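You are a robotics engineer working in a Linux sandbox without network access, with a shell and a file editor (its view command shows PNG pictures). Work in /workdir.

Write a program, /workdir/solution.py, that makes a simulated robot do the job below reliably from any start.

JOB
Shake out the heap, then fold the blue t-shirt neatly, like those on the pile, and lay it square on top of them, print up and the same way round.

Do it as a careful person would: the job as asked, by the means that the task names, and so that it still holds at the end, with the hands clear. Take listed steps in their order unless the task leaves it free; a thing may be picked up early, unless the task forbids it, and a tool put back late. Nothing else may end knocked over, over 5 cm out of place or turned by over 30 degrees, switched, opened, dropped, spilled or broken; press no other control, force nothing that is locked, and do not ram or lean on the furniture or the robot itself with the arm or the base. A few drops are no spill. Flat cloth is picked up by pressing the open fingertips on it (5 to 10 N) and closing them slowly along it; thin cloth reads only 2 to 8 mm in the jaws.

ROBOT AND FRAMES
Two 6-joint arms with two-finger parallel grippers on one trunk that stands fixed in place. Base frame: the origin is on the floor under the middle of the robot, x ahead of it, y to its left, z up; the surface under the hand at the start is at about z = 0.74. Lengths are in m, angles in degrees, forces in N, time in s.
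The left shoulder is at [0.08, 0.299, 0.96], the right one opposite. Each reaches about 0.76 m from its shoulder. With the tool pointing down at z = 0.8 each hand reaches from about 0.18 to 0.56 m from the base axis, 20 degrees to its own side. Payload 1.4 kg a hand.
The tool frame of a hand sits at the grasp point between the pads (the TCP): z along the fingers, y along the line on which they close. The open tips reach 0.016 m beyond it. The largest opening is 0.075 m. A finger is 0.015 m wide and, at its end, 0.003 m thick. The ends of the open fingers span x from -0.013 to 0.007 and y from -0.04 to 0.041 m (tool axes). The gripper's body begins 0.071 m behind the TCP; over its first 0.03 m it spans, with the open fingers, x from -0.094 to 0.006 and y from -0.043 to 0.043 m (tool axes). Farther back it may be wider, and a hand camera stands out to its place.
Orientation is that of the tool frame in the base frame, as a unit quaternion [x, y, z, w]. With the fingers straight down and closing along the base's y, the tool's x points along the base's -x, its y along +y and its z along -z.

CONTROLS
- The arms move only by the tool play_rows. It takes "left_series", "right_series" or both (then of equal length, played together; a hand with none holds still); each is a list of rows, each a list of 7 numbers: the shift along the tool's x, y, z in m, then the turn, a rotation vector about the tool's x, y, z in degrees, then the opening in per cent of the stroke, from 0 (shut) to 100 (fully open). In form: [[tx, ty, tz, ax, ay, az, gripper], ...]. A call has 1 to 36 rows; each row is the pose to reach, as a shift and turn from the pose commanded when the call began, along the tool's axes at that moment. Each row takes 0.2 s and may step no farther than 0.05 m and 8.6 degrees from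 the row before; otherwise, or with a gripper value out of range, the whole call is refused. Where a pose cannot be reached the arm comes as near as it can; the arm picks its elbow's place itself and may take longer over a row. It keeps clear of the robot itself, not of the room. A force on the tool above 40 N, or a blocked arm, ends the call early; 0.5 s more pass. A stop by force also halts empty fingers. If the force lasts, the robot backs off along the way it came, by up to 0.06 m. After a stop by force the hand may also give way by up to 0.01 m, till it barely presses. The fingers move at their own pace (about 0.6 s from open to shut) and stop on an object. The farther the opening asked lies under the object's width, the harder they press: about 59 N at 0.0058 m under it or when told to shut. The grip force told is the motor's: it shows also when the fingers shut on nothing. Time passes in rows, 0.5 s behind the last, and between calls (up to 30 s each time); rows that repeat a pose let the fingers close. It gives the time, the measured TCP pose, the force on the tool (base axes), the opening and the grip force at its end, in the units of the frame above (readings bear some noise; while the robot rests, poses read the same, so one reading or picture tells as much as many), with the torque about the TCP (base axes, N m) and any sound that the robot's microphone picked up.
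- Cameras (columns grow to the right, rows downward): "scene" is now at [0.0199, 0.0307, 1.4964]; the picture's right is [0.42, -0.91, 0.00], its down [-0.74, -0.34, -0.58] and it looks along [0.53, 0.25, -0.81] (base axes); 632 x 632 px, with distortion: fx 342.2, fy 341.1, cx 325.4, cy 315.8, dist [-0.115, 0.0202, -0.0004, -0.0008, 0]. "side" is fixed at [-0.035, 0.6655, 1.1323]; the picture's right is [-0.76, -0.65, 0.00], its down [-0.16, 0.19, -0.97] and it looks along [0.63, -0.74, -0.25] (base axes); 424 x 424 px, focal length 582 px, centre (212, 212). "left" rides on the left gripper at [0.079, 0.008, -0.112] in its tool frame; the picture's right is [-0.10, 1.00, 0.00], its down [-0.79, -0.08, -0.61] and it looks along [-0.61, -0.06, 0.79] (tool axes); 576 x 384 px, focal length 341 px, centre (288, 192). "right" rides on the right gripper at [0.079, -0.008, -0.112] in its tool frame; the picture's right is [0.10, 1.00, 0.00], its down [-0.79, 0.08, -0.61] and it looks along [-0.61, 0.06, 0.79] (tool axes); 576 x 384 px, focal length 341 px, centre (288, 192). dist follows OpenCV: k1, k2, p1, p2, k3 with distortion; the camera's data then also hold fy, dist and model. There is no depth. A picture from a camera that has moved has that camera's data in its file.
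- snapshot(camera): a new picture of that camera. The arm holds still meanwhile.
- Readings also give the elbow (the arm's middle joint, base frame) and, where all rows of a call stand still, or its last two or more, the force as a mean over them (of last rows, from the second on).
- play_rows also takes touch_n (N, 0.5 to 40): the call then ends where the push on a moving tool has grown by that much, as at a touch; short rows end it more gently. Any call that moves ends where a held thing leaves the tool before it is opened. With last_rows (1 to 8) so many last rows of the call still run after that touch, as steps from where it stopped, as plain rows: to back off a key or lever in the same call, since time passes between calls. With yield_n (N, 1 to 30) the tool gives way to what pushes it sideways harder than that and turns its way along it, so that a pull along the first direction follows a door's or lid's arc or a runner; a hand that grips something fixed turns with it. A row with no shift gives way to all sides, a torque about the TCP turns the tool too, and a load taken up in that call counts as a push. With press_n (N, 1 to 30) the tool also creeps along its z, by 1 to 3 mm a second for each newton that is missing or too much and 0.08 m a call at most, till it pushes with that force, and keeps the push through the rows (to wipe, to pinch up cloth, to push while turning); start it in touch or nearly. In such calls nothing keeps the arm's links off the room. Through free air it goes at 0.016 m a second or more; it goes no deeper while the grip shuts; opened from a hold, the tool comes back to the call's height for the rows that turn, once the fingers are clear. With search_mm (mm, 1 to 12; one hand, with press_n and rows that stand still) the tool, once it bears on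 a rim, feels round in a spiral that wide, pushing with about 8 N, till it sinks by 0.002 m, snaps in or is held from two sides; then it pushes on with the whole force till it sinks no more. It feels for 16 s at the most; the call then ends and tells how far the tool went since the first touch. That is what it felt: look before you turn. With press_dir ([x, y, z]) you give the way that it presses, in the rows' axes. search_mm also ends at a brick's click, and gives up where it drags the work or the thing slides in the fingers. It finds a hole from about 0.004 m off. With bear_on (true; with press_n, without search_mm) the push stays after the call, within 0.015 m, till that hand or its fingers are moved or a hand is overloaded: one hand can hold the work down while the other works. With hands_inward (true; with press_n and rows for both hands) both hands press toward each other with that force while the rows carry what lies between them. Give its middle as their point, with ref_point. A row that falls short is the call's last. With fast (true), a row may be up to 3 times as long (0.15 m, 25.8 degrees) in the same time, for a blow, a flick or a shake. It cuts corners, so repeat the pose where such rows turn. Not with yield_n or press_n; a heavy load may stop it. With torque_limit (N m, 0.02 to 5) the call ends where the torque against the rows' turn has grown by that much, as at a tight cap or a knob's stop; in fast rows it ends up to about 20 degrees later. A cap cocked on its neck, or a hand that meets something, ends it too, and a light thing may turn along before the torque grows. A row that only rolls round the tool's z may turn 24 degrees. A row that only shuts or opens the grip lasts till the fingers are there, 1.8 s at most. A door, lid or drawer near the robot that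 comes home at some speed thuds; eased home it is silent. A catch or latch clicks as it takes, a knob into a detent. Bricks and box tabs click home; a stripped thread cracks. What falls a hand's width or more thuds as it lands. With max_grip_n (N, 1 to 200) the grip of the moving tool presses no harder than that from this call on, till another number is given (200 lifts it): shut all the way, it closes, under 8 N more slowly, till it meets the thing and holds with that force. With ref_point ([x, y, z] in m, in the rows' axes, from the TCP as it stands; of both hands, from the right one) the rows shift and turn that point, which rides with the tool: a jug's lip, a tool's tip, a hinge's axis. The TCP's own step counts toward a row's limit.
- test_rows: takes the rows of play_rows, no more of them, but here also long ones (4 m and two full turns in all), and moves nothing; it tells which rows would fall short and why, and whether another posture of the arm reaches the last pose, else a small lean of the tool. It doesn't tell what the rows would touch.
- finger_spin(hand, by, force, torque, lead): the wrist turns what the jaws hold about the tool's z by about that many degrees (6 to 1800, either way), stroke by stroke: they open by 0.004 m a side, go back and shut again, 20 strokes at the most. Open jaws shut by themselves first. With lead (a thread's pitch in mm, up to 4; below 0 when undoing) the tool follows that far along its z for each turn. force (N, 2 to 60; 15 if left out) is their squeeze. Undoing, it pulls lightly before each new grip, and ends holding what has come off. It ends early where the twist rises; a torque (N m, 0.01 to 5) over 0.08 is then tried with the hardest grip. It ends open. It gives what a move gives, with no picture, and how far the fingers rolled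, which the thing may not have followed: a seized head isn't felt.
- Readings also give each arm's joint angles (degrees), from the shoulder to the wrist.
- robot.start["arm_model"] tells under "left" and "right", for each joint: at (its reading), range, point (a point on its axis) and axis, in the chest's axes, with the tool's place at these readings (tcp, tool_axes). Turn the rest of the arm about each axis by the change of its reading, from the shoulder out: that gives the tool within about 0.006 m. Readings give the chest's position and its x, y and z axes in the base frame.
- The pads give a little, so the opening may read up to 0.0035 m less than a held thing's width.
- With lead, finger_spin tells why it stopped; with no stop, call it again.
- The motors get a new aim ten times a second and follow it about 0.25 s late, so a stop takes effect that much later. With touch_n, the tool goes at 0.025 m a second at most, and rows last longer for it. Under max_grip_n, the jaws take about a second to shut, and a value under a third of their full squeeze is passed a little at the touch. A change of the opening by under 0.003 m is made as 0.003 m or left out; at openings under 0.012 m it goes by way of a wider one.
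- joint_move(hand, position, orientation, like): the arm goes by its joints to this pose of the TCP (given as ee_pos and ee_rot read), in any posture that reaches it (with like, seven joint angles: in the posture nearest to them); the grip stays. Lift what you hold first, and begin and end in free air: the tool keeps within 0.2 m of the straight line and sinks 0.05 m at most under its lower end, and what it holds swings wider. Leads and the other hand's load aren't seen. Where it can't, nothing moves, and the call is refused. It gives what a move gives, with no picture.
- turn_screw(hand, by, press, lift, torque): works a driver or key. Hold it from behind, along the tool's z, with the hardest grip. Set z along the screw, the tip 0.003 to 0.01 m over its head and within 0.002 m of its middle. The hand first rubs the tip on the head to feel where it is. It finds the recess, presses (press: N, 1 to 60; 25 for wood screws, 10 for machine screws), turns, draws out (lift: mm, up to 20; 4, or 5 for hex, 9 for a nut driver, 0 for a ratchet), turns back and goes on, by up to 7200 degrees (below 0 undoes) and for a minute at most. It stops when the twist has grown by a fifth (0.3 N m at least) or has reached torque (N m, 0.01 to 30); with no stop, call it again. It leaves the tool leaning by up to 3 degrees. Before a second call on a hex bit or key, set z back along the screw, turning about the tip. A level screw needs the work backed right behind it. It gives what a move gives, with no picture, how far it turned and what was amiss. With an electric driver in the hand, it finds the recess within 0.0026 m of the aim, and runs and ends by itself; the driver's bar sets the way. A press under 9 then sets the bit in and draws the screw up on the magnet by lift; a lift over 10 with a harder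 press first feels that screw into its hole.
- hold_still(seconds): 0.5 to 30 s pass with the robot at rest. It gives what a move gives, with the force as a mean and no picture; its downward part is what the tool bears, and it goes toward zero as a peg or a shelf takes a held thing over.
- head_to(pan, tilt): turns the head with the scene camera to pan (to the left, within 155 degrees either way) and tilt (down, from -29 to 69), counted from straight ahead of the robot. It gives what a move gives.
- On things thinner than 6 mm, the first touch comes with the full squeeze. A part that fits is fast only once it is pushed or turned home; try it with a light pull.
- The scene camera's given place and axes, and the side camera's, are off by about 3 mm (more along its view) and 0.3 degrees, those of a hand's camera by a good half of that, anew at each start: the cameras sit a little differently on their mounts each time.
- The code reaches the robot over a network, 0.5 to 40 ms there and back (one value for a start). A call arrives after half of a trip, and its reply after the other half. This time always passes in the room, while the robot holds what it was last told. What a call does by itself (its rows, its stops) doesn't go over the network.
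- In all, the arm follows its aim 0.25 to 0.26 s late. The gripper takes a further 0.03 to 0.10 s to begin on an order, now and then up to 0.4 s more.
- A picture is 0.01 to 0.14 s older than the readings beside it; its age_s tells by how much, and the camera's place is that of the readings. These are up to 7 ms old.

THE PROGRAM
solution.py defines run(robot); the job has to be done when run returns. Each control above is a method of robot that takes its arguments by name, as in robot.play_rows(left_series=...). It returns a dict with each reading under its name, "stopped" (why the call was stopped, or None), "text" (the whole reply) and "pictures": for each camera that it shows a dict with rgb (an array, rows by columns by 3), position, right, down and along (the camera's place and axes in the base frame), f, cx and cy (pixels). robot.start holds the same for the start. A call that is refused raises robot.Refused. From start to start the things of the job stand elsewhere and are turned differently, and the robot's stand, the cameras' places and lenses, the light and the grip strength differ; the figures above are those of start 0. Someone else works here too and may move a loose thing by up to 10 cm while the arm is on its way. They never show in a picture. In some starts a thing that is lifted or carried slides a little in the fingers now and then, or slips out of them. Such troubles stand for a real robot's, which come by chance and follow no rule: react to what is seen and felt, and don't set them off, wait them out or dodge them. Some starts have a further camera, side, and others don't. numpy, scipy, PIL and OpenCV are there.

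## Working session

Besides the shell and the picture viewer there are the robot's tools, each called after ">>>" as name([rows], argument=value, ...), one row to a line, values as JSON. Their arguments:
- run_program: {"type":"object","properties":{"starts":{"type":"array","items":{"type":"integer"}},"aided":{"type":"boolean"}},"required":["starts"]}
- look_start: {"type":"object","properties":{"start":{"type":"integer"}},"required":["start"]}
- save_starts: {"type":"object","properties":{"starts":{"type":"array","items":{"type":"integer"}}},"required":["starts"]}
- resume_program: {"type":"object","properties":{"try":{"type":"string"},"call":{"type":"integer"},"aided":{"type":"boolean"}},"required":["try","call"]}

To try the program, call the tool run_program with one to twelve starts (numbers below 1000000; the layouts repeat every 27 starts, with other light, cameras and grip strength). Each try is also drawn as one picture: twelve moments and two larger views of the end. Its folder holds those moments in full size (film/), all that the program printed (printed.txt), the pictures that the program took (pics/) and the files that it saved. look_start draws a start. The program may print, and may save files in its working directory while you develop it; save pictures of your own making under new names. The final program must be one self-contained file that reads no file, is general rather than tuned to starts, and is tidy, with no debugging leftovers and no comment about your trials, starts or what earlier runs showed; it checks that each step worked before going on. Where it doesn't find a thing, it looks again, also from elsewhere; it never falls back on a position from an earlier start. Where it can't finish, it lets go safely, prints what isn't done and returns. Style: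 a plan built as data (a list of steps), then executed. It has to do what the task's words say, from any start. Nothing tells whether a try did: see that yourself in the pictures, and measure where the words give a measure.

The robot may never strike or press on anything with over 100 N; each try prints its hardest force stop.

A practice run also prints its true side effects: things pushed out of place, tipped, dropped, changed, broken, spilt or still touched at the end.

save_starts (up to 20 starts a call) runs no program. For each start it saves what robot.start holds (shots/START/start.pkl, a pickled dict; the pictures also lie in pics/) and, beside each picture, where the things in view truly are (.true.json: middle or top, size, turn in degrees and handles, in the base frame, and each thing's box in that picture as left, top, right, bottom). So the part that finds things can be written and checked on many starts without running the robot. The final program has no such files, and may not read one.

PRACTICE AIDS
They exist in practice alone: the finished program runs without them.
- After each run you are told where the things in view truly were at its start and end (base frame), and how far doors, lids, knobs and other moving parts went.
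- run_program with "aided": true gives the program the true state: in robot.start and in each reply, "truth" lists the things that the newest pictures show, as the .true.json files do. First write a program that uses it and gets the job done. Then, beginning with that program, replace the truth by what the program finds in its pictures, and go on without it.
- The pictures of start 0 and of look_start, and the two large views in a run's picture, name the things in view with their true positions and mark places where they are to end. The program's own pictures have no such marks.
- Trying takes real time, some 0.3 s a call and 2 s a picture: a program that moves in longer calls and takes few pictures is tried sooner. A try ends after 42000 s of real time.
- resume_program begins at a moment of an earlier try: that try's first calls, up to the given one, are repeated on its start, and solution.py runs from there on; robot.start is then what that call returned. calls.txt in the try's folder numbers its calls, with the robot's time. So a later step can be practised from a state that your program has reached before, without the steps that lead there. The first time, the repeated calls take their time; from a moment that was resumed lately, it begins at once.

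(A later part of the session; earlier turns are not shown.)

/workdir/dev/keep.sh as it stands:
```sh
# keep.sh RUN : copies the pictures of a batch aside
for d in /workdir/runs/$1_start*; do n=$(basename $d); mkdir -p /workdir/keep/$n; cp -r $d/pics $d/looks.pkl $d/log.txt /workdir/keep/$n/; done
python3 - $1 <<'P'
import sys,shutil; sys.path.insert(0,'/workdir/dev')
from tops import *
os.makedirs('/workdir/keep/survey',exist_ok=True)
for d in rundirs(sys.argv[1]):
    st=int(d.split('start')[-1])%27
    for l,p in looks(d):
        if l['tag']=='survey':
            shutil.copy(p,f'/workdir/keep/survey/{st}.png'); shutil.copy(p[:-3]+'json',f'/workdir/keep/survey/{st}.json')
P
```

```bash
cd /workdir && cat dev/p3_job.py dev/d_resume.py dev/d_tail.py
```

```text
# ---------------------------------------------------------------- the job

PARK = {"left": np.array([0.17, 0.55, 0.965, 60, 5, 0]), "right": np.array([0.17, -0.55, 0.965, -60, 5, 0])}
CREASE, HALF_STRIP, HALF_LINE = 0.087, 0.1, 0.248
# Rows of the swing that lays the shirt out: place along the shirt, height, and share of the hands' turn.
FLING = [(0.34, 0.54, 0), (0.22, 0.53, 0), (0.1, 0.53, 0), (0.1, 0.515, 0), (0.1, 0.43, 0.03), (0.165, 0.33, 0.16), (0.24, 0.26, 0.3),
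         (0.3, 0.2, 0.44), (0.35, 0.145, 0.58), (0.39, 0.095, 0.72), (0.42, 0.055, 0.85), (0.44, 0.028, 0.95), (0.452, 0.012, 1)]
# Waypoints for a held side: place across the shirt for the left and the right hand, height, and bank of the hands.
DRAPE = [(-0.09, -0.07, 0.41, 55), (0.0, 0.03, 0.34, 55), (0.105, 0.145, 0.265, 55), (0.205, 0.255, 0.17, 55),
         (0.115, 0.155, 0.17, 42), (0.03, 0.055, 0.135, 35), (-0.04, -0.035, 0.06, 25), (-0.095, -0.095, 0.012, 20)]
TURN_OVER = [(-0.16, -0.16, 0.47, 55), (-0.06, -0.06, 0.38, 55), (0.06, 0.06, 0.26, 55), (0.16, 0.16, 0.12, 55), (0.21, 0.21, 0.025, 50)]
TUNE = {"open": 70, "half": 0.055}


def roomiest(table, side, angles, on_table, in_reach, nearest=0.24):
    """The placing that best keeps some points on the free table top and others within a hand's reach."""
    x, y, angle = (a.ravel() for a in np.meshgrid(np.arange(0.22, 0.6, 0.008), np.arange(-0.24, 0.56, 0.008), angles))
    cos, sin = np.cos(np.radians(angle)), np.sin(np.radians(angle))

    def placed(point):
        return np.stack([x + point[0] * cos - side * point[1] * sin, y + point[0] * sin + side * point[1] * cos], axis=-1)

    margins = [table.free.depth(placed(point)) for point in on_table]
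    for hand, point, reach in in_reach:
        margins += [reach - np.linalg.norm(placed(point) - SHOULDER[hand][:2], axis=1), placed(point)[:, 0] - nearest]
    best = int(np.argmin(np.exp(-np.array(margins).clip(-0.3) / 0.012).sum(axis=0)))
    log("  station", x[best], y[best], angle[best], np.array(margins)[:, best])  # DEV
    return Placing((x[best], y[best]), angle[best], side)


class Job:
    def __init__(self, robot):
        self.robot, self.arms = robot, Arms(robot)
        self.table = self.spreading = self.flat = self.strip = self.shirt = self.hem_toward = self.placing = None
        self.let_go_at = []

    # ------------------------------------------------------------ looking

    def picture(self, tag=""):
        reply = self.robot.snapshot(camera="scene")
        log_look(reply, tag)  # DEV
        return reply["pictures"]["scene"]

    def park(self):
        arms = self.arms
        hands = [hand for hand in HANDS if distance(arms.pose[hand][:3], PARK[hand][:3]) > 0.02]
        if hands:
            arms.play({hand: [(arms.shifted(hand, up=max(0, 0.88 - arms.pose[hand][2])), None), (PARK[hand], 50)]
                       for hand in hands}, speed=0.55)
        for hand in sorted(arms.unsure):
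            arms.anchor(hand)

    def survey(self):
        """Finds table and pile, and chooses where to spread the shirt and where to fold it."""
        self.park()
        for pan, tilt in ((3, 55), (-15, 52), (15, 50), (0, 45)):
            self.robot.head_to(pan=pan, tilt=tilt)
            try:
                return self.lay_out(Table(self.picture("survey")))
            except Trouble as trouble:
                missing = trouble
        raise missing

    def lay_out(self, table):
        self.table, self.arms.pile = table, table.pile
        self.spreading = roomiest(
            table, -1, np.arange(70, 135, 3.0),
            [(0, -0.02), (0.54, -0.02), (-0.02, 0.2), (0.57, 0.2), (0.06, 0.39), (0.47, 0.39), (0.6, 0.14)],
            [("right", (0, 0), PINCH_REACH), ("left", (0.54, 0), PINCH_REACH), ("left", (0.14, 0.33), PINCH_REACH),
             ("left", (0.42, 0.33), PINCH_REACH), ("right", (0.1, 0.27), PINCH_REACH), ("right", (0, 0.4), 0.78)])
        self.flat = roomiest(
            table, 1, np.arange(-110, -55, 2.0),
            [(0.04, -0.152), (0.14, -0.22), (LENGTH + 0.015, -HALF_WIDTH), (LENGTH + 0.015, 0), (LENGTH, HALF_WIDTH), CUFF_TOP, CUFF_LOW],
            [("left", (0.44, 0.12), 0.72), ("right", (0.04, -0.12), 0.7)])
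        self.strip = roomiest(
            table, 1, np.arange(-98, -75, 2.0),
            [(down, out) for down in (0, LENGTH / 2, LENGTH) for out in (-HALF_STRIP, 0.02, 0.15)],
            [("right", (HALF_LINE, 0.06), 0.61), ("left", (HALF_LINE, -0.06), 0.58)], nearest=0.345)
        log("  pile", table.pile)  # DEV

    def clear_view(self, tag=""):
        """Takes the hands out of the way and looks for the shirt, and whether the pile is where it was."""
        self.park()
        camera = self.picture(tag)
        try:
            if distance(self.table.find_pile(camera)[0], self.table.pile[0]) > 0.015:
                self.lay_out(Table(camera))
        except Trouble:
            pass
        try:
            self.shirt = self.table.shirt(camera)
        except Trouble:
            self.survey()
            self.shirt = self.table.shirt(self.picture(tag))
        return self.shirt

    # ------------------------------------------------------------ holding cloth

    def spot(self, hand, target):
        """The place nearest to a target where a hand can pinch the shirt."""
        shirt = self.shirt
        inside = np.clip(shirt.depth(target) - CELL, 0.006, 0.016) if shirt.depth(target) > 0.008 else 0.016
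        points = shirt.points[(shirt.field[shirt.mask] > inside) & (self.table.top_depth(shirt.points) > 0.016)]
        too_far = np.linalg.norm(points - SHOULDER[hand][:2], axis=1) > PINCH_REACH + 0.01
        return points[np.argmin(np.linalg.norm(points - target, axis=1) + too_far)]

    def grips(self, points, leans=None):
        """Poses in which the hands can pinch at these points, or None."""
        wishes = {}
        for hand, point in points.items():
            away = point - SHOULDER[hand][:2]
            far = max(0.0, np.linalg.norm(away) - 0.42)
            wishes[hand] = facing(hand, point - (0.005 + 0.33 * far**2) * unit(heading(away)), TABLE - 0.012 - 0.06 * far)
            if leans:
                wishes[hand][3:5] = leans[hand]
        poses, gap = self.arms.resolved(wishes)
        log("  grips", points, poses, round(gap, 3))  # DEV
        in_reach = all(distance(poses[hand][:2], wishes[hand][:2]) < 0.02 for hand in poses)
        return poses if in_reach and gap > 0.015 and min(map(self.table.top_depth, points.values())) > 0.012 else None

    def pinch(self, points, leans=None, opening=50):
        """Presses the open fingertips on the cloth and closes them along it; a hand that misses tries farther in."""
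        def at(hand, z):
            return np.array([*poses[hand][:2], z, *poses[hand][3:]])

        arms, middle = self.arms, self.shirt.points.mean(axis=0)
        for attempt in range(3):
            poses = self.grips(points, leans)
            if poses is None:
                raise Trouble("the cloth is out of reach")
            if attempt == 0:
                arms.play({hand: [(at(hand, 0.85), opening)] for hand in poses}, speed=0.5)
            arms.play({hand: [(at(hand, z), min(100, opening + 15 * attempt)) for z in (0.81, 0.77, 0.75, 0.737, poses[hand][2] - 0.003 * attempt)]
                       + [(None, None), (None, 0)] for hand in poses})
            points = {hand: point + 0.016 * unit(heading(middle - point)) for hand, point in points.items() if not arms.holds(hand)}
            if not points:
                return
            log("  MISS", list(points))  # DEV
        raise Trouble("the fingers catch no cloth")

    def check_hold(self, hands):
        for hand in hands:
            if not self.arms.holds(hand):
                raise Trouble(f"the {hand} hand has lost the cloth")

    def release(self, hands, press=0.0):
        """Opens the fingers, smoothing the pinched cloth out if they press on it, and draws them off it."""
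        arms = self.arms
        self.let_go_at = [arms.position(hand)[:2] for hand in hands]
        arms.play({hand: [(arms.shifted(hand, up=-press), None), (None, 50), (arms.shifted(hand, back=0.025), None),
                          (arms.shifted(hand, up=0.025, back=0.045), None)] for hand in hands})

    def shake(self, hands):
        arms = self.arms
        arms.play({hand: [(arms.shifted(hand, up=-0.09), None), (arms.pose[hand], None)] * 2 + [(None, None)] for hand in hands}, speed=0.65)
        self.check_hold(hands)

    def carry(self, stages, speed):
        self.arms.play({hand: [(stage[hand], None) for stage in stages] for hand in stages[0]}, speed=speed)

    def lay_line(self):
        """Lifts the shirt with the left hand, shakes it and lays it down at full length, the held point to the right."""
        def over(along, z, tilt):
            return {"left": facing("left", self.spreading.at((along, 0.14)), z, tilt)}

        lift = max(0.0, 0.87 - self.arms.pose["left"][2])
        self.carry([{"left": self.arms.shifted("left", up=lift)}, over(0.46, 1.36, 80)], speed=0.5)
        self.shake(["left"])
        self.carry([over(0.58, 1.33, 80), over(0.01, 0.765, 10)], speed=0.33)
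        self.release(["left"])
        self.hem_toward = None

    def lay_across(self, ends):
        """Lifts the shirt by two ends, pulls it taut, shakes it and draws it over the table toward the robot."""
        def across(out=0.22, z=1.2, tilt=70):
            start = max(0.0, (0.5 - span) / 2)
            return {hand: facing(hand, self.spreading.at((along, out)), z, tilt) for hand, along in zip(HANDS, (start + span, start))}

        arms = self.arms
        self.pinch(ends)
        span = min(0.5, distance(*map(arms.position, HANDS)) - 0.01)
        self.carry([{hand: arms.shifted(hand, up=0.1) for hand in HANDS}, across()], speed=0.4)
        for _ in range(4):
            self.check_hold(HANDS)
            slack = slack_between(self.picture("held"), *map(arms.position, HANDS))
            log("  span %.3f slack %.3f" % (span, slack))  # DEV
            if slack < 0.002 or span >= 0.56:
                break
            span = min(0.56, span + float(np.clip(slack, 0.01, 0.12)))
            self.carry([across()], speed=0.225)
            if slack < 0.02:
                break
        self.shake(HANDS)
        hang = TABLE + (0.35 if span > 0.45 else 0.43)
        self.carry([across(0.44, hang + 0.06, 80), across(0.43, hang - 0.02, 75), across(0.0, TABLE + 0.145, 35), across(0.0, 0.752, 8)], speed=0.3)
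        self.release(HANDS)
        self.hem_toward = self.spreading.angle - 90

    def lay_by_hem(self, corners):
        """Lifts the shirt by its hem, shakes it, swings it out and draws it flat over the folding place."""
        def place(down, height, tilt=8, towards=self.flat.angle, yaws=None):
            return {hand: facing(hand, to_base(self.flat.at((down, 0)), towards, (0, side * span / 2)), TABLE + height, tilt,
                                 yaws and yaws[hand]) for hand, side in zip(HANDS, (1, -1))}

        def swung(down, height, share):
            return {hand: np.append(pose[:3], (first[hand] + share * (last[hand] - first[hand]))[3:])
                    for hand, pose in place(down, height).items()}

        arms = self.arms
        self.pinch(corners)
        across = arms.position("left") - arms.position("right")
        span, towards = np.linalg.norm(across), wrap(heading(across) - 90)
        untwisted = {hand: arms.pose[hand][3] + self.flat.angle - towards for hand in HANDS}
        first, last = arms.resolved(place(*FLING[2][:2], 80))[0], arms.resolved(place(*FLING[-1][:2], yaws=untwisted))[0]
        turning = np.linspace(towards, self.flat.angle, 2 + int(abs(towards - self.flat.angle) / 30))[:-1]
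        self.carry([{hand: arms.shifted(hand, up=0.1) for hand in HANDS}] + [place(0.3, 0.54, 70, angle) for angle in turning]
                   + [swung(*FLING[0])], speed=0.4)
        self.shake(HANDS)
        self.carry([swung(*row) for row in FLING[1:]], speed=0.7)
        self.check_hold(HANDS)
        self.release(HANDS, press=0.018)
        self.hem_toward = self.flat.angle

    def lay_by_side(self, shoulder, hem, station, path):
        """Lifts the flat shirt along a line from its near shoulder to its hem and takes that line along a path."""
        def place(frame, left, right, height, bank):
            return {hand: np.array([*frame.at((down, out)), TABLE + height, frame.angle + 90 - 90 * side, 5, side * bank])
                    for hand, side, down, out in zip(HANDS, (1, -1), (0.03, 0.03 + span), (left, right))}

        arms, angle = self.arms, heading(hem - shoulder)
        self.pinch({"left": self.spot("left", shoulder), "right": self.spot("right", hem)}, {"left": (angle, 5), "right": (angle + 180, 5)})
        shoulder, hem = (arms.position(hand)[:2] for hand in HANDS)
        span, angle = distance(shoulder, hem) + 0.008, heading(hem - shoulder)
        self.carry([place(Placing(shoulder - 0.034 * unit(angle), angle), 0.01, 0.01, 0.1, 10), place(station, *path[0])], speed=0.3)
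        self.check_hold(HANDS)
        self.picture("draping")  # DEV
        self.carry([place(station, *row) for row in path[1:]], speed=0.2)
        self.check_hold(HANDS)
        self.release(HANDS, press=0.008)
        self.hem_toward = self.flat.angle

    # ------------------------------------------------------------ steps

    def shake_out(self):
        """Lifts the heap by its near edge, shakes it and lays it down in a line."""
        shirt = self.clear_view("heap")
        self.pinch({"left": self.spot("left", shirt.tip_toward(heading(SHOULDER["left"][:2] / 2 - shirt.points.mean(axis=0))))})
        self.lay_line()

    def spread(self):
        """Lays the shirt out by one pair of ends after another till both corners of its hem lie open."""
        for _ in range(ROUNDS):
            self.clear_view("laid")
            ends = self.cuff_grips()
            if self.hem_grips(0.0047 if ends else 0.0065):
                return
            if not ends:
                self.pinch({"left": self.loose_end()})
                self.lay_line()
                shirt = self.clear_view("line")
                ends = {hand: self.spot(hand, shirt.tip_toward(self.spreading.angle + turn)) for hand, turn in zip(HANDS, (0, 180))}
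            if distance(*ends.values()) > 0.3:
                self.lay_across(ends)
        raise Trouble("the shirt does not open")

    def hem_grips(self, tolerance):
        """Points in the corners of the hem, or None."""
        shirt = self.shirt
        if self.hem_toward is None or shirt.area < 0.08:
            return None
        misfit, body = BODY.fit(shirt, self.hem_toward)
        log("  body misfit %.4f area %.3f" % (misfit, shirt.area), body.at((LENGTH, 0)), body.angle)  # DEV
        tips = {hand: shirt.tip_near(body.at((LENGTH, side * HALF_WIDTH))) for hand, side in zip(HANDS, (1, -1))}
        return self.reachable(tips) if misfit < tolerance else None

    def reachable(self, tips):
        points = {hand: self.spot(hand, tip) for hand, tip in tips.items()}
        return points if all(distance(tips[hand], points[hand]) < 0.025 for hand in tips) and self.grips(points) else None

    def cuff_grips(self):
        """Points at the ends of the two sleeves, when one shows at the far end and the other was just let go; or None."""
        cuff = self.hem_toward == self.spreading.angle - 90 and self.shirt.far_cuff(self.hem_toward)
        if not cuff:
            return None
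        ends = (self.let_go_at[0], cuff[0]) if cuff[1] > 0 else (cuff[0], self.let_go_at[1])
        return self.reachable({hand: self.shirt.tip_near(end + 0.2 * (end - np.mean(ends, axis=0))) for hand, end in zip(HANDS, ends)})

    def loose_end(self):
        """Where to take the shirt next: the end that hung lowest, if that is in reach."""
        turns = (-90, 0, 90) if self.hem_toward == self.spreading.angle - 90 else (0, -90, 90) if self.hem_toward is None else (60, -60)
        points = next(filter(None, (self.reachable({"left": self.shirt.tip_toward(self.spreading.angle + turn)}) for turn in turns)), None)
        return points["left"] if points else self.spot("left", self.spreading.at((0.35, 0.15)))

    def lay_flat(self):
        """Lays the shirt out by its hem, and turns it over if need be, till it lies flat on its back."""
        for attempt in range(3):
            corners = self.hem_grips(0.008)
            if corners is None:
                break
            self.lay_by_hem(corners)
            if self.lies_flat(0.0062 + 0.001 * attempt):
                return
            if self.shirt.sun is None and self.shirt.area > 0.12:
                self.lay_by_side(self.placing.at((0.04, -0.14)), self.placing.at((LENGTH, -0.15)), self.flat, TURN_OVER)
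                if self.lies_flat(0.0062 + 0.001 * attempt):
                    return
        raise Trouble("the shirt does not lie flat on its back")

    def lies_flat(self, tolerance):
        shirt = self.clear_view("flat")
        misfit, self.placing = NEAR_PART.fit(shirt, self.flat.angle)
        log("  flat misfit %.4f area %.3f sun %.4f" % (misfit, shirt.area, shirt.sun_area), self.placing.origin, self.placing.angle, shirt.sun is not None and self.placing.own(shirt.sun))  # DEV
        return misfit < tolerance and shirt.sun_area > 0.005 and distance(self.placing.own(shirt.sun), SUN) < 0.025

    def fold_sides(self):
        """Lifts the shirt along its near crease, so that the near side falls behind, and drapes it over its far side."""
        sun = self.shirt.sun
        chest = Placing(sun, self.shirt.collar_heading(sun, self.placing.angle + 180) - 180)
        self.lay_by_side(chest.at((0.025 - SUN[0], -CREASE)), self.placing.at((LENGTH, -CREASE)), self.strip, DRAPE)

    def lay_on_pile(self):
        """Lifts the strip across its middle, so that the lower half falls behind, and draws it onto the pile."""
        def stage(centre, towards, z, lean):
            left, right = (leaning(hand, to_base(centre, towards, held[hand]), z, lean, towards - 90) for hand in HANDS)
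            left[4] = max(left[4], 45)
            right[4] = min(right[4], left[4] - 47)
            return {"left": left, "right": right}

        arms, shirt = self.arms, self.clear_view("strip")
        middle, angle, size = shirt.box(self.strip.angle + 180)
        outline = to_local(shirt.sun, angle, shirt.outline)
        edges = outline[np.abs(outline[:, 0] - SUN[0] + HALF_LINE) < 0.01, 1]
        near, far = edges.max(), -edges.min()
        fold = to_base(shirt.sun, angle, (SUN[0] - HALF_LINE, (near - far) / 4))
        points = {hand: to_base(shirt.sun, angle, (SUN[0] - HALF_LINE, side * max(TUNE["half"], 2 * edge - HALF_WIDTH + 0.022)))
                  for hand, side, edge in zip(HANDS, (1, -1), (near, far))}
        log("  strip", middle, angle, size, "near %.3f far %.3f top %.3f" % (near, far, outline[:, 0].max()))  # DEV
        self.pinch({"right": points["right"]}, {"right": (angle - 85, 20)}, TUNE["open"])
        arms.play({"right": [(np.array([*arms.position("right")[:2], TABLE + 0.004, angle - 90, 5, 45]), None)]}, speed=0.5)
        self.pinch({"left": points["left"] + 0.006 * unit(angle + 90)}, {"left": (angle - 90, 28)}, TUNE["open"])
        held = {hand: to_local(fold, angle, arms.position(hand)[:2]) for hand in HANDS}
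        log("  held", held)  # DEV
        (pile, collar), hang = self.table.pile, HALF_LINE - 0.02
        end = to_base(pile, collar, (-FOLDED[0] / 2 + 0.008, 0))
        beyond, high = end + hang * unit(collar), PILE_TOP + hang + 0.04
        self.carry([stage(fold, angle, TABLE + 0.12, 50)]
                   + [stage(fold + share * (beyond - fold), angle + min(1, 1.5 * share) * wrap(collar - angle), high, 60)
                      for share in np.linspace(0, 1, 4)], speed=0.225)
        self.check_hold(HANDS)
        self.picture("hanging")  # DEV
        self.side_look("hanging")  # DEV
        self.carry([stage(beyond + u * (end - beyond), collar, PILE_TOP + 0.02 + (hang - 0.01) * (1 - u**1.5), 60 - 18 * u)
                    for u in np.linspace(0, 1, 7)], speed=0.18)
        self.picture("placed held")  # DEV
        self.release(HANDS)
        self.park()
        self.picture("final")  # DEV
        self.side_look("final")  # DEV

    def side_look(self, tag):  # DEV
        try: log_look(self.robot.snapshot(camera="side"), tag)  # DEV
        except self.robot.Refused: pass  # DEV

    def let_go(self):
        """Lowers whatever is held onto the table, opens the hands and takes them clear."""
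        arms = self.arms
        for _ in range(4):
            try:
                empty = [hand for hand in HANDS if arms.opening[hand] < 10 and not arms.holds(hand)]
                if empty:
                    arms.play({hand: [(None, 50)] for hand in empty})
                holding = [hand for hand in HANDS if arms.holds(hand)]
                if self.spreading and any(arms.pose[hand][2] > 0.82 for hand in holding):
                    self.carry([{hand: facing(hand, self.spreading.at((0.4 if hand == "left" else 0.12, 0.1)), 0.78) for hand in holding}], speed=0.3)
                if holding:
                    self.release(holding)
                    self.hem_toward = None
                return self.park()
            except (Trouble, self.robot.Refused):
                continue


# Each step: what it does, how, and which step to go back to if it fails.
PLAN = [
    ("find the table and the pile", Job.survey, 0),
    ("shake out the heap", Job.shake_out, 1),
    ("spread the shirt", Job.spread, 2),
    ("lay it flat", Job.lay_flat, 2),
    ("fold its sides under", Job.fold_sides, 2),
    ("fold it in half and lay it on the pile", Job.lay_on_pile, 2),
]
ROUNDS, SETBACKS = 8, 6


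def run(robot):
    robot = Counting(robot)  # DEV
    job, step, setbacks = Job(robot), 0, 0
    while step < len(PLAN):
        name, action, back_to = PLAN[step]
        log("STEP", name, "t", job.arms.reading["time"])  # DEV
        try:
            action(job)
            step += 1
            if step == 1 and robot.start["time"] > 0: step = resume(job)  # DEV
        except (Trouble, robot.Refused) as trouble:
            log("TROUBLE", trouble)  # DEV
            job.let_go()
            setbacks += 1
            if setbacks > SETBACKS or step > 3:
                print(f"Not done: {name} ({trouble}).")
                return
            step = back_to


def resume(job):
    LOG["limit"] = job.arms.reading["time"] + 60
    job.hem_toward = job.flat.angle
    job.lies_flat(1)
    return 4 if job.shirt.area > 0.125 else 5


_run = run
def run(robot):
    try: _run(robot)
    except TimeUp: log("TIME UP")
    except Exception: log(traceback.format_exc()); print("CRASH")
    log("END", LOG["time"])
```

>>> resume_program(try="017_start0", call=50, aided=true)

```text
start 0: the program ran to its end; ended at 152 s after 28 calls; force stops 0; side effects: none; picture: runs/018_start0/film.png
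truly, at the start (base frame, m): blue t-shirt middle [0.52, 0.261, 0.775], its own corners (two of the hem, then the upper outer ends) [[0.525, 0.341, 0.742], [0.543, 0.266, 0.741], [0.422, 0.244, 0.741], [0.593, 0.322, 0.743]], the middle of its top edge [0.467, 0.17, 0.741], 17% lying open; folded blue t-shirt middle [0.491, -0.302, 0.783], turned -86.0 degrees; folded blue t-shirt middle [0.485, -0.297, 0.762], turned -89.0 degrees
truly, at the end (base frame, m): blue t-shirt middle [0.477, -0.321, 0.809], its own corners (two of the hem, then the upper outer ends) [[0.556, -0.225, 0.796], [0.542, -0.391, 0.797], [0.565, -0.347, 0.803], [0.545, -0.335, 0.807]], the middle of its top edge [0.597, -0.252, 0.795], 31% lying open; folded blue t-shirt middle [0.491, -0.302, 0.783], turned -86.0 degrees; folded blue t-shirt middle [0.485, -0.297, 0.762], turned -89.0 degrees; shirt board middle [0.481, -0.301, 0.746], turned -87.0 degrees
```

```bash
cd /workdir && cat runs/018_start0/log.txt | cut -c1-260; cat dev/fin.py; python3 dev/fin.py 018 strip,hanging,final 0
```

```text
STEP find the table and the pile t 96.6
  #1 joint_move 97.4
  #2 joint_move 98.1
  #4 LOOK survey {'centre': [0.475, 0.085, 0.745], 'top_z': 0.769, 'own_corners': [[0.352, -0.163, 0.742], [0.633, -0.11, 0.759], [0.633, 0.254, 0.761], [0.242, 0.195, 0.707]], 'lies_open': 0.85, 'neck': [0.482, 0.3, 0.742]}
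  station 0.31600000000000006 -0.07199999999999984 88.0 [0.041 0.06  0.078 0.089 0.15  0.129 0.052 0.332 0.076 0.353 0.095 0.036 0.411 0.073 0.42  0.057 0.349 0.09  0.476]
  station 0.3880000000000001 0.4160000000000006 -56.0 [0.029 0.033 0.096 0.189 0.059 0.124 0.18  0.022 0.494 0.035 0.071]
  station 0.43600000000000017 0.3360000000000005 -90.0 [0.081 0.201 0.245 0.081 0.201 0.265 0.057 0.048 0.039 0.026 0.151 0.199 0.031]
  pile (array([ 0.492, -0.309]), 4.2912837016518655)
  #5 LOOK flat {'centre': [0.475, 0.085, 0.745], 'top_z': 0.769, 'own_corners': [[0.352, -0.163, 0.742], [0.633, -0.11, 0.759], [0.633, 0.254, 0.761], [0.242, 0.195, 0.707]], 'lies_open': 0.85, 'neck': [0.482, 0.3, 0.742]}
  flat misfit 0.0044 area 0.161 sun 0.0060 [0.451 0.3  ] -85.05 [0.173 0.013]
STEP fold its sides under t 98.1
  collar match 0.77 turn -6
  grips {'left': array([0.4  , 0.272]), 'right': array([ 0.406, -0.16 ])} {'left': array([  0.395,   0.272,   0.728, -88.768,   5.   ,   0.   ]), 'right': array([ 0.401, -0.162,  0.728, 91.232,  5.   ,  0.   ])} 0.035
  #6 t=102.3 real=579 rows=10
      l [0.395 0.272 0.85 ] y-89 t5 b0 err=[-8  4  1] F=[-5  0 -1] w=37.4
      r [ 0.401 -0.162  0.85 ] y91 t5 b0 err=[-1 -5  4] F=[-5 -2 -1] w=37.6
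  #7 t=105.2 real=595 rows=7
      l [0.395 0.272 0.728] y-89 t5 b0 err=[ 7  2 11] F=[-1  2  5] w=3.1
      r [ 0.401 -0.162  0.728] y91 t5 b0 err=[15 -1 24] F=[-1  0 12] w=0.0
  MISS ['right']
  grips {'right': array([ 0.41 , -0.145])} {'right': array([ 0.406, -0.147,  0.728, 91.232,  5.   ,  0.   ])} 0.035
  #8 t=108.8 real=629 rows=8
      r [ 0.406 -0.147  0.725] y91 t5 b0 err=[12  0 17] F=[0 0 8] w=3.3
  #9 t=111.0 real=651 rows=8
      l [0.346 0.306 1.15 ] y-90 t5 b55 err=[ 5 -2 -4] F=[-1  1 -3] w=2.9
      r [ 0.366 -0.123  1.15 ] y90 t5 b-55 err=[  3  12 -14] F=[ 1 -1 -2] w=3.3
  #10 LOOK draping {'centre': [0.364, 0.122, 1.019], 'top_z': 1.158, 'own_corners': [[0.369, -0.136, 1.062], [0.414, -0.112, 0.892], [0.396, 0.253, 0.811], [0.331, 0.253, 0.973]], 'lies_open': 0.18, 'neck': [0.36, 0.33, 1.078]}
  #11 t=116.2 real=694 rows=23
      l [0.341 0.306 0.752] y-90 t5 b20 err=[0 4 5] F=[0 2 2] w=2.9
      r [ 0.341 -0.123  0.752] y90 t5 b-20 err=[4 0 8] F=[0 0 3] w=3.1
  #12 t=117.7 real=707 rows=4
      l [0.326 0.31  0.819] y-90 t5 b20 err=[13  0  0] F=[-2  1 -1] w=37.8
      r [ 0.326 -0.127  0.819] y90 t5 b-20 err=[ 7  2 -3] F=[-2 -3 -1] w=37.0
STEP fold it in half and lay it on the pile t 117.7
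  #13 t=120.3 real=708 rows=10
      l [0.17  0.55  0.965] y60 t5 b0 err=[-4  4  0] F=[-4 -4 -3] w=37.8
      r [ 0.17  -0.55   0.965] y-60 t5 b0 err=[-2 -2 -1] F=[-3  2 -3] w=37.0
  #14 LOOK strip {'centre': [0.431, 0.11, 0.747], 'top_z': 0.763, 'own_corners': [[0.397, -0.147, 0.742], [0.527, -0.131, 0.742], [0.399, 0.212, 0.741], [0.501, 0.238, 0.748]], 'lies_open': 0.55, 'neck': [0.415, 0.329, 0.742]}
  strip [0.43  0.092] 93.0 [0.48  0.225] near 0.090 far 0.121 top 0.177
  grips {'right': array([0.511, 0.094])} {'right': array([ 0.499,  0.084,  0.717,  8.   , 26.   ,  0.   ])} 0.374
  #15 t=122.7 real=711 rows=8
      r [0.499 0.084 0.85 ] y8 t32 b0 err=[0 4 8] F=[-4 -3 -1] w=51.0
  #16 t=129.4 real=772 rows=7
      r [0.499 0.084 0.717] y8 t26 b0 err=[12 13 37] F=[-10  -9   6] w=6.4
  #17 t=131.0 real=791 rows=3
      r [0.511 0.097 0.744] y3 t5 b45 err=[ 8 -3 17] F=[-12  -7   4] w=4.8
  grips {'left': array([0.357, 0.086])} {'left': array([ 0.353,  0.089,  0.728,  3.   , 28.   ,  0.   ])} 0.035
  #18 t=133.3 real=812 rows=6
      l [0.353 0.089 0.85 ] y3 t28 b0 err=[-6  3  0] F=[-4  4  0] w=53.5
  #19 t=136.8 real=848 rows=7
      l [0.353 0.089 0.728] y3 t28 b0 err=[ 9 -5 13] F=[0 2 4] w=4.0
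  held {'left': array([-0.002,  0.064]), 'right': array([-0.   , -0.094])}
  #20 t=144.1 real=925 rows=34
      l [ 0.598 -0.237  1.061] y-86 t57 b73 err=[ 1  7 -3] F=[-8  8 -3] w=3.7
      r [ 0.612 -0.394  1.061] y-86 t-2 b59 err=[0 3 4] F=[-6  4 -3] w=4.6
  #21 LOOK hanging {'centre': [0.621, -0.312, 0.959], 'top_z': 1.073, 'own_corners': [[0.631, -0.228, 0.848], [0.615, -0.394, 0.861], [0.626, -0.356, 0.862], [0.63, -0.319, 0.881]], 'lies_open': 0.12, 'neck': [0.634, -0.252, 0.846]}
  #22 LOOK hanging {'centre': [0.62, -0.313, 0.958], 'top_z': 1.073, 'own_corners': [[0.631, -0.228, 0.849], [0.612, -0.393, 0.86], [0.625, -0.355, 0.861], [0.627, -0.319, 0.88]], 'lies_open': 0.12, 'neck': [0.633, -0.252, 0.846]}
  #23 t=147.4 real=963 rows=13
      l [ 0.371 -0.254  0.813] y-86 t45 b21 err=[ 7  4 -4] F=[ 4 -8 -1] w=3.7
      r [ 0.385 -0.411  0.813] y-86 t-2 b40 err=[ 4 -2  6] F=[1 1 3] w=4.4
  #24 LOOK placed held {'centre': [0.477, -0.321, 0.809], 'top_z': 0.841, 'own_corners': [[0.556, -0.225, 0.797], [0.541, -0.391, 0.797], [0.564, -0.348, 0.805], [0.544, -0.335, 0.809]], 'lies_open': 0.3, 'neck': [0.596, -0.252, 0.795]}
  #25 t=149.0 real=980 rows=4
      l [ 0.357 -0.223  0.868] y-86 t45 b21 err=[ 8 -6  0] F=[ 3 -7  1] w=37.6
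      r [ 0.356 -0.415  0.873] y-86 t-2 b40 err=[ 6 -7 -2] F=[ 0  2 -1] w=37.4
  #26 t=151.9 real=984 rows=12
      l [0.17  0.55  0.965] y60 t5 b0 err=[ 1  6 -3] F=[-1  0 -2] w=37.6
      r [ 0.17  -0.55   0.965] y-60 t5 b0 err=[ 7  4 -1] F=[-2  6 -3] w=37.4
  #27 LOOK final {'centre': [0.477, -0.321, 0.809], 'top_z': 0.833, 'own_corners': [[0.556, -0.225, 0.796], [0.542, -0.391, 0.797], [0.565, -0.347, 0.803], [0.545, -0.335, 0.807]], 'lies_open': 0.31, 'neck': [0.597, -0.252, 0.795]}
  #28 LOOK final {'centre': [0.477, -0.321, 0.809], 'top_z': 0.833, 'own_corners': [[0.556, -0.225, 0.796], [0.542, -0.391, 0.797], [0.565, -0.347, 0.803], [0.545, -0.335, 0.807]], 'lies_open': 0.31, 'neck': [0.597, -0.252, 0.795]}
END 151.9
"""fin.py RUN starts : zoomed strip / hanging / final views"""
exec(open('/workdir/dev/lab.py').read())
def crop(cam,c,half=0.22,size=330):
    u=project(cam,np.array(c)); d=(np.array(c)-cam['position'])@cam['along']; r=half*cam['f']/d
    M=np.array([[size/2/r,0,size/2-u[0]*size/2/r],[0,size/2/r,size/2-u[1]*size/2/r]])
    return cv2.warpAffine(cam['rgb'],M,(size,size),flags=cv2.INTER_CUBIC),M
def pile_truth(d):
    for l,p in looks(d):
        for t in l['truth'] or []:
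            if t['name']=='folded blue t-shirt' and t['centre'][2]>0.775: return np.array(t['centre'][:2]),(t['yaw']+180)%180-90
    m=re.findall(r'pile \(array\(\[(.*),(.*)\]\), (.*)\)',open(d+'/log.txt').read())[-1]; return np.array([float(m[0]),float(m[1])]),float(m[2])
if __name__=='__main__':
    ims=[]; tags=sys.argv[2].split(',')
    for s in sys.argv[3:]:
        d=f'/workdir/runs/{sys.argv[1]}_start{s}'; P=pile_truth(d)
        for tag in tags:
            for l,p in looks(d):
                if l['tag']!=tag or 'scene' not in p: continue
                cam=load(p); t=[t for t in (l['truth'] or []) if t['name']=='blue t-shirt']
                c=[*P[0],0.8] if tag in('final','placed held') else t[0]['centre'] if t else (np.array(l['r']['left_ee_pos'])+l['r']['right_ee_pos'])/2-[0,0,0.1] if tag=='hanging' else [0.45,0.1,0.75]
                im,M=crop(cam,c,0.3 if tag in('strip','flat') else 0.21)
                im=np.clip(im*1.35,0,255).astype(np.uint8)
                px=lambda Q:(project(cam,np.array(Q))@M[:,:2].T+M[:,2]).round().astype(np.int32)
                if tag=='final':
                    R=to_base(*P,np.array([[1,1],[1,-1],[-1,-1],[-1,1]])*FOLDED/2); cv2.polylines(im,[px(np.c_[R,[0.805]*4])],True,(0,255,0),1,cv2.LINE_AA)
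                if t:
                    for q,c in zip(t[0]['own_corners']+[t[0]['neck']],[(255,0,0),(255,128,0),(0,255,255),(255,255,255),(255,0,255)]): cv2.circle(im,tuple(map(int,px(q))),2,c,-1)
                cv2.putText(im,f"{s} #{l['n']} {tag}",(3,14),0,0.5,(255,255,0),1,cv2.LINE_AA); ims.append(im)
    sheet(ims,min(len(ims),6 if len(tags)!=4 else 4))
```

View /workdir/runs/018_start0/film.png

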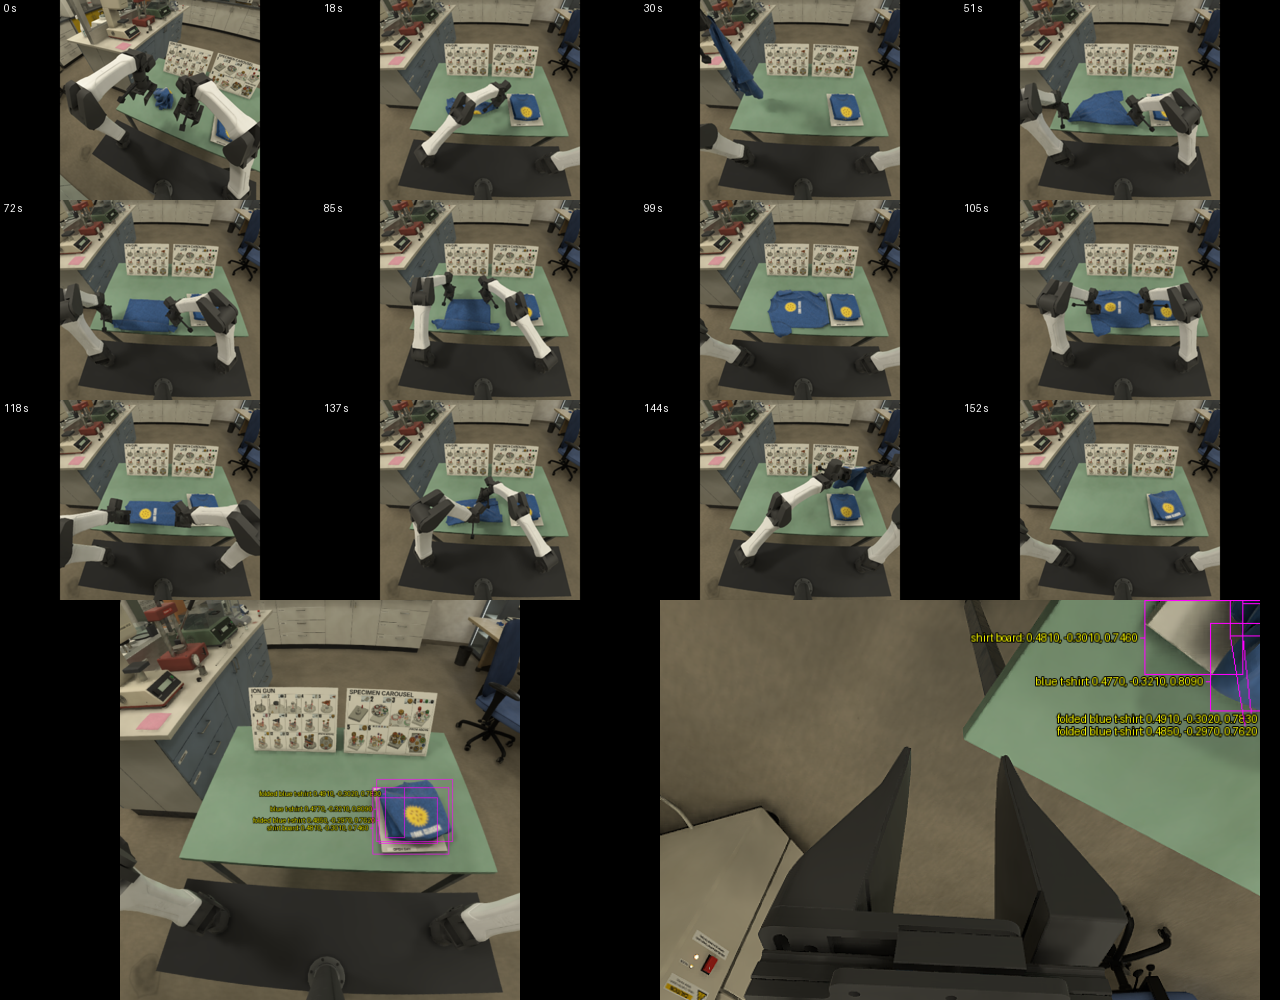

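View /workdir/tmp/a.jpg

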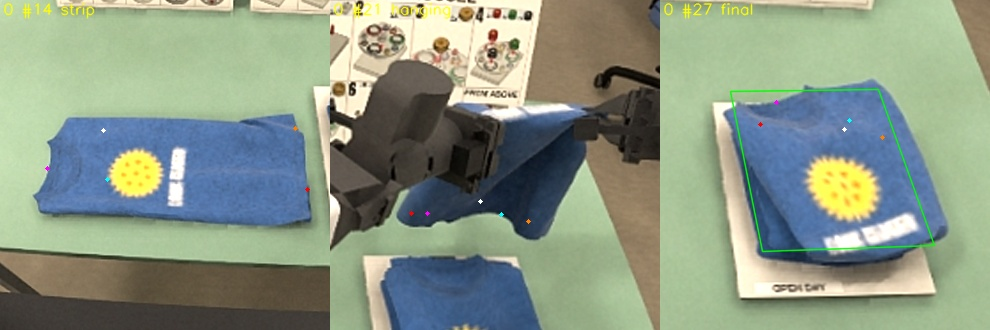

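```bash
cd /workdir && sh dev/keep.sh 018; python3 dev/fin.py 017 strip,hanging,final 0 3 1 4 5; cat dev/lab.py; grep -A14 "STEP fold it in half" runs/017_start0/log.txt | cut -c1-200;  grep -A14 "STEP fold it in half" runs/017_start3/log.txt | cut -c1-200
```

```text
import sys,time; sys.path.insert(0,'/workdir/dev')
from tops import looks,sheet,rundirs,glob,pickle,os,re
import geo
def load(p):
    cam=geo.load(p); return {a:(np.array(b) if isinstance(b,list) else b) for a,b in cam.items()}
exec(''.join(open('/workdir/dev/'+f).read() for f in ('p0_head.py','p1_arm.py','p2_see.py')))
def log(*a): LAST[:]=a
LAST=[]
np.set_printoptions(precision=3,suppress=True,linewidth=200)
class Canvas:
    def __init__(s,cam,xr=(0.14,0.86),yr=(-0.22,0.62),res=0.0026,z=0.744,text=''):
        s.im=geo.top(cam,xr=xr,yr=yr,res=res,grid=False,z=z); s.xr,s.yr,s.res=xr,yr,res; s.row=14
        if text: s.text(text)
    def px(s,q): q=np.asarray(q); return np.stack([(s.yr[1]-q[...,1])/s.res,(s.xr[1]-q[...,0])/s.res],-1).round().astype(np.int32)
    def line(s,Q,c,closed=False): cv2.polylines(s.im,[s.px(Q)],closed,c,1,cv2.LINE_AA)
    def dot(s,q,c,r=3): cv2.circle(s.im,tuple(map(int,s.px(np.asarray(q)[:2]))),r,c,-1)
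    def text(s,t,c=(255,255,0)): cv2.putText(s.im,t,(3,s.row),0,0.45,c,1,cv2.LINE_AA); s.row+=15
    def truth(s,l):
        t=[t for t in (l['truth'] or []) if t['name']=='blue t-shirt']
        if t:
            for q,c in zip(t[0]['own_corners']+[t[0]['neck']],[(255,0,0),(255,128,0),(0,255,255),(255,255,255),(255,0,255)]): s.dot(q,c)
STEP fold it in half and lay it on the pile t 122.8
  #64 t=125.4 real=1443 rows=10
      l [0.17  0.55  0.965] y60 t5 b0 err=[-1  3 -1] F=[-3 -4 -2] w=37.8
      r [ 0.17  -0.55   0.965] y-60 t5 b0 err=[-4 -4 -3] F=[-3  3 -2] w=37.4
  #65 LOOK strip {'centre': [0.449, 0.105, 0.748], 'top_z': 0.766, 'own_corners': [[0.389, -0.137, 0.742], [0.511, -0.144, 0.742], [0.411, 0.217, 0.741], [0.506, 0.241, 0.755]], 'lies_open': 0.53, 'ne
  strip [0.451 0.087] 83.5 [0.475 0.212]
  grips {'left': array([0.37 , 0.085]), 'right': array([0.529, 0.067])} {'left': array([ 0.367,  0.088,  0.728, -6.5  , 35.   ,  0.   ]), 'right': array([ 0.521,  0.06 ,  0.717, 11.5  , 25.   ,  0.   
  #66 t=127.8 real=1445 rows=8 gap=0.049
      l [0.367 0.088 0.85 ] y-6 t35 b0 err=[-12   9  -6] F=[-4  4 -1] w=37.8
      r [0.521 0.06  0.85 ] y18 t28 b0 err=[15  8 17] F=[-2 -3  0] w=37.4
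  #67 t=130.7 real=1484 rows=7 gap=0.037
      l [0.367 0.088 0.728] y-6 t35 b0 err=[14 -7 15] F=[-1  0  6] w=4.4
      r [0.521 0.06  0.717] y12 t25 b0 err=[13 12 39] F=[-2 -1  6] w=4.6
  #68 t=137.9 real=1600 rows=32 gap=0.040
      l [ 0.594 -0.221  1.067] y-86 t55 b67 err=[3 5 3] F=[-9 10 -3] w=3.5
STEP fold it in half and lay it on the pile t 205.9
  #111 t=208.5 real=2118 rows=10
      l [0.17  0.55  0.965] y60 t5 b0 err=[-1  4 -3] F=[-2 -4 -3] w=37.8
      r [ 0.17  -0.55   0.965] y-60 t5 b0 err=[-1 -4 -1] F=[-3  3 -2] w=37.8
  #112 LOOK strip {'centre': [0.431, 0.126, 0.747], 'top_z': 0.767, 'own_corners': [[0.408, -0.13, 0.742], [0.493, -0.114, 0.742], [0.344, 0.225, 0.741], [0.431, 0.256, 0.751]], 'lies_open': 0.56, 'ne
  strip [0.433 0.104] 98.5 [0.481 0.218]
  grips {'left': array([0.355, 0.085]), 'right': array([0.514, 0.109])} {'left': array([ 0.352,  0.088,  0.728, 26.5  , 41.   ,  0.   ]), 'right': array([ 0.505,  0.101,  0.717, 32.5  , 28.   ,  0.   
  #113 t=210.8 real=2120 rows=8 gap=0.037
      l [0.352 0.088 0.85 ] y20 t47 b0 err=[-16   7  -4] F=[-1  2 -1] w=37.8
      r [0.505 0.101 0.85 ] y32 t34 b0 err=[7 4 5] F=[-4 -3 -1] w=37.8
  #114 t=214.5 real=2144 rows=10 gap=0.035
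      l [0.352 0.088 0.728] y26 t41 b0 err=[13 -9 19] F=[-1 -1  8] w=4.9
      r [0.505 0.101 0.717] y32 t28 b0 err=[11 13 35] F=[-10 -10   6] w=3.2
  #115 t=222.3 real=2219 rows=36 gap=0.034
      l [ 0.575 -0.176  1.067] y-79 t47 b58 err=[ 3  0 13] F=[-6  7 -4] w=3.6
```

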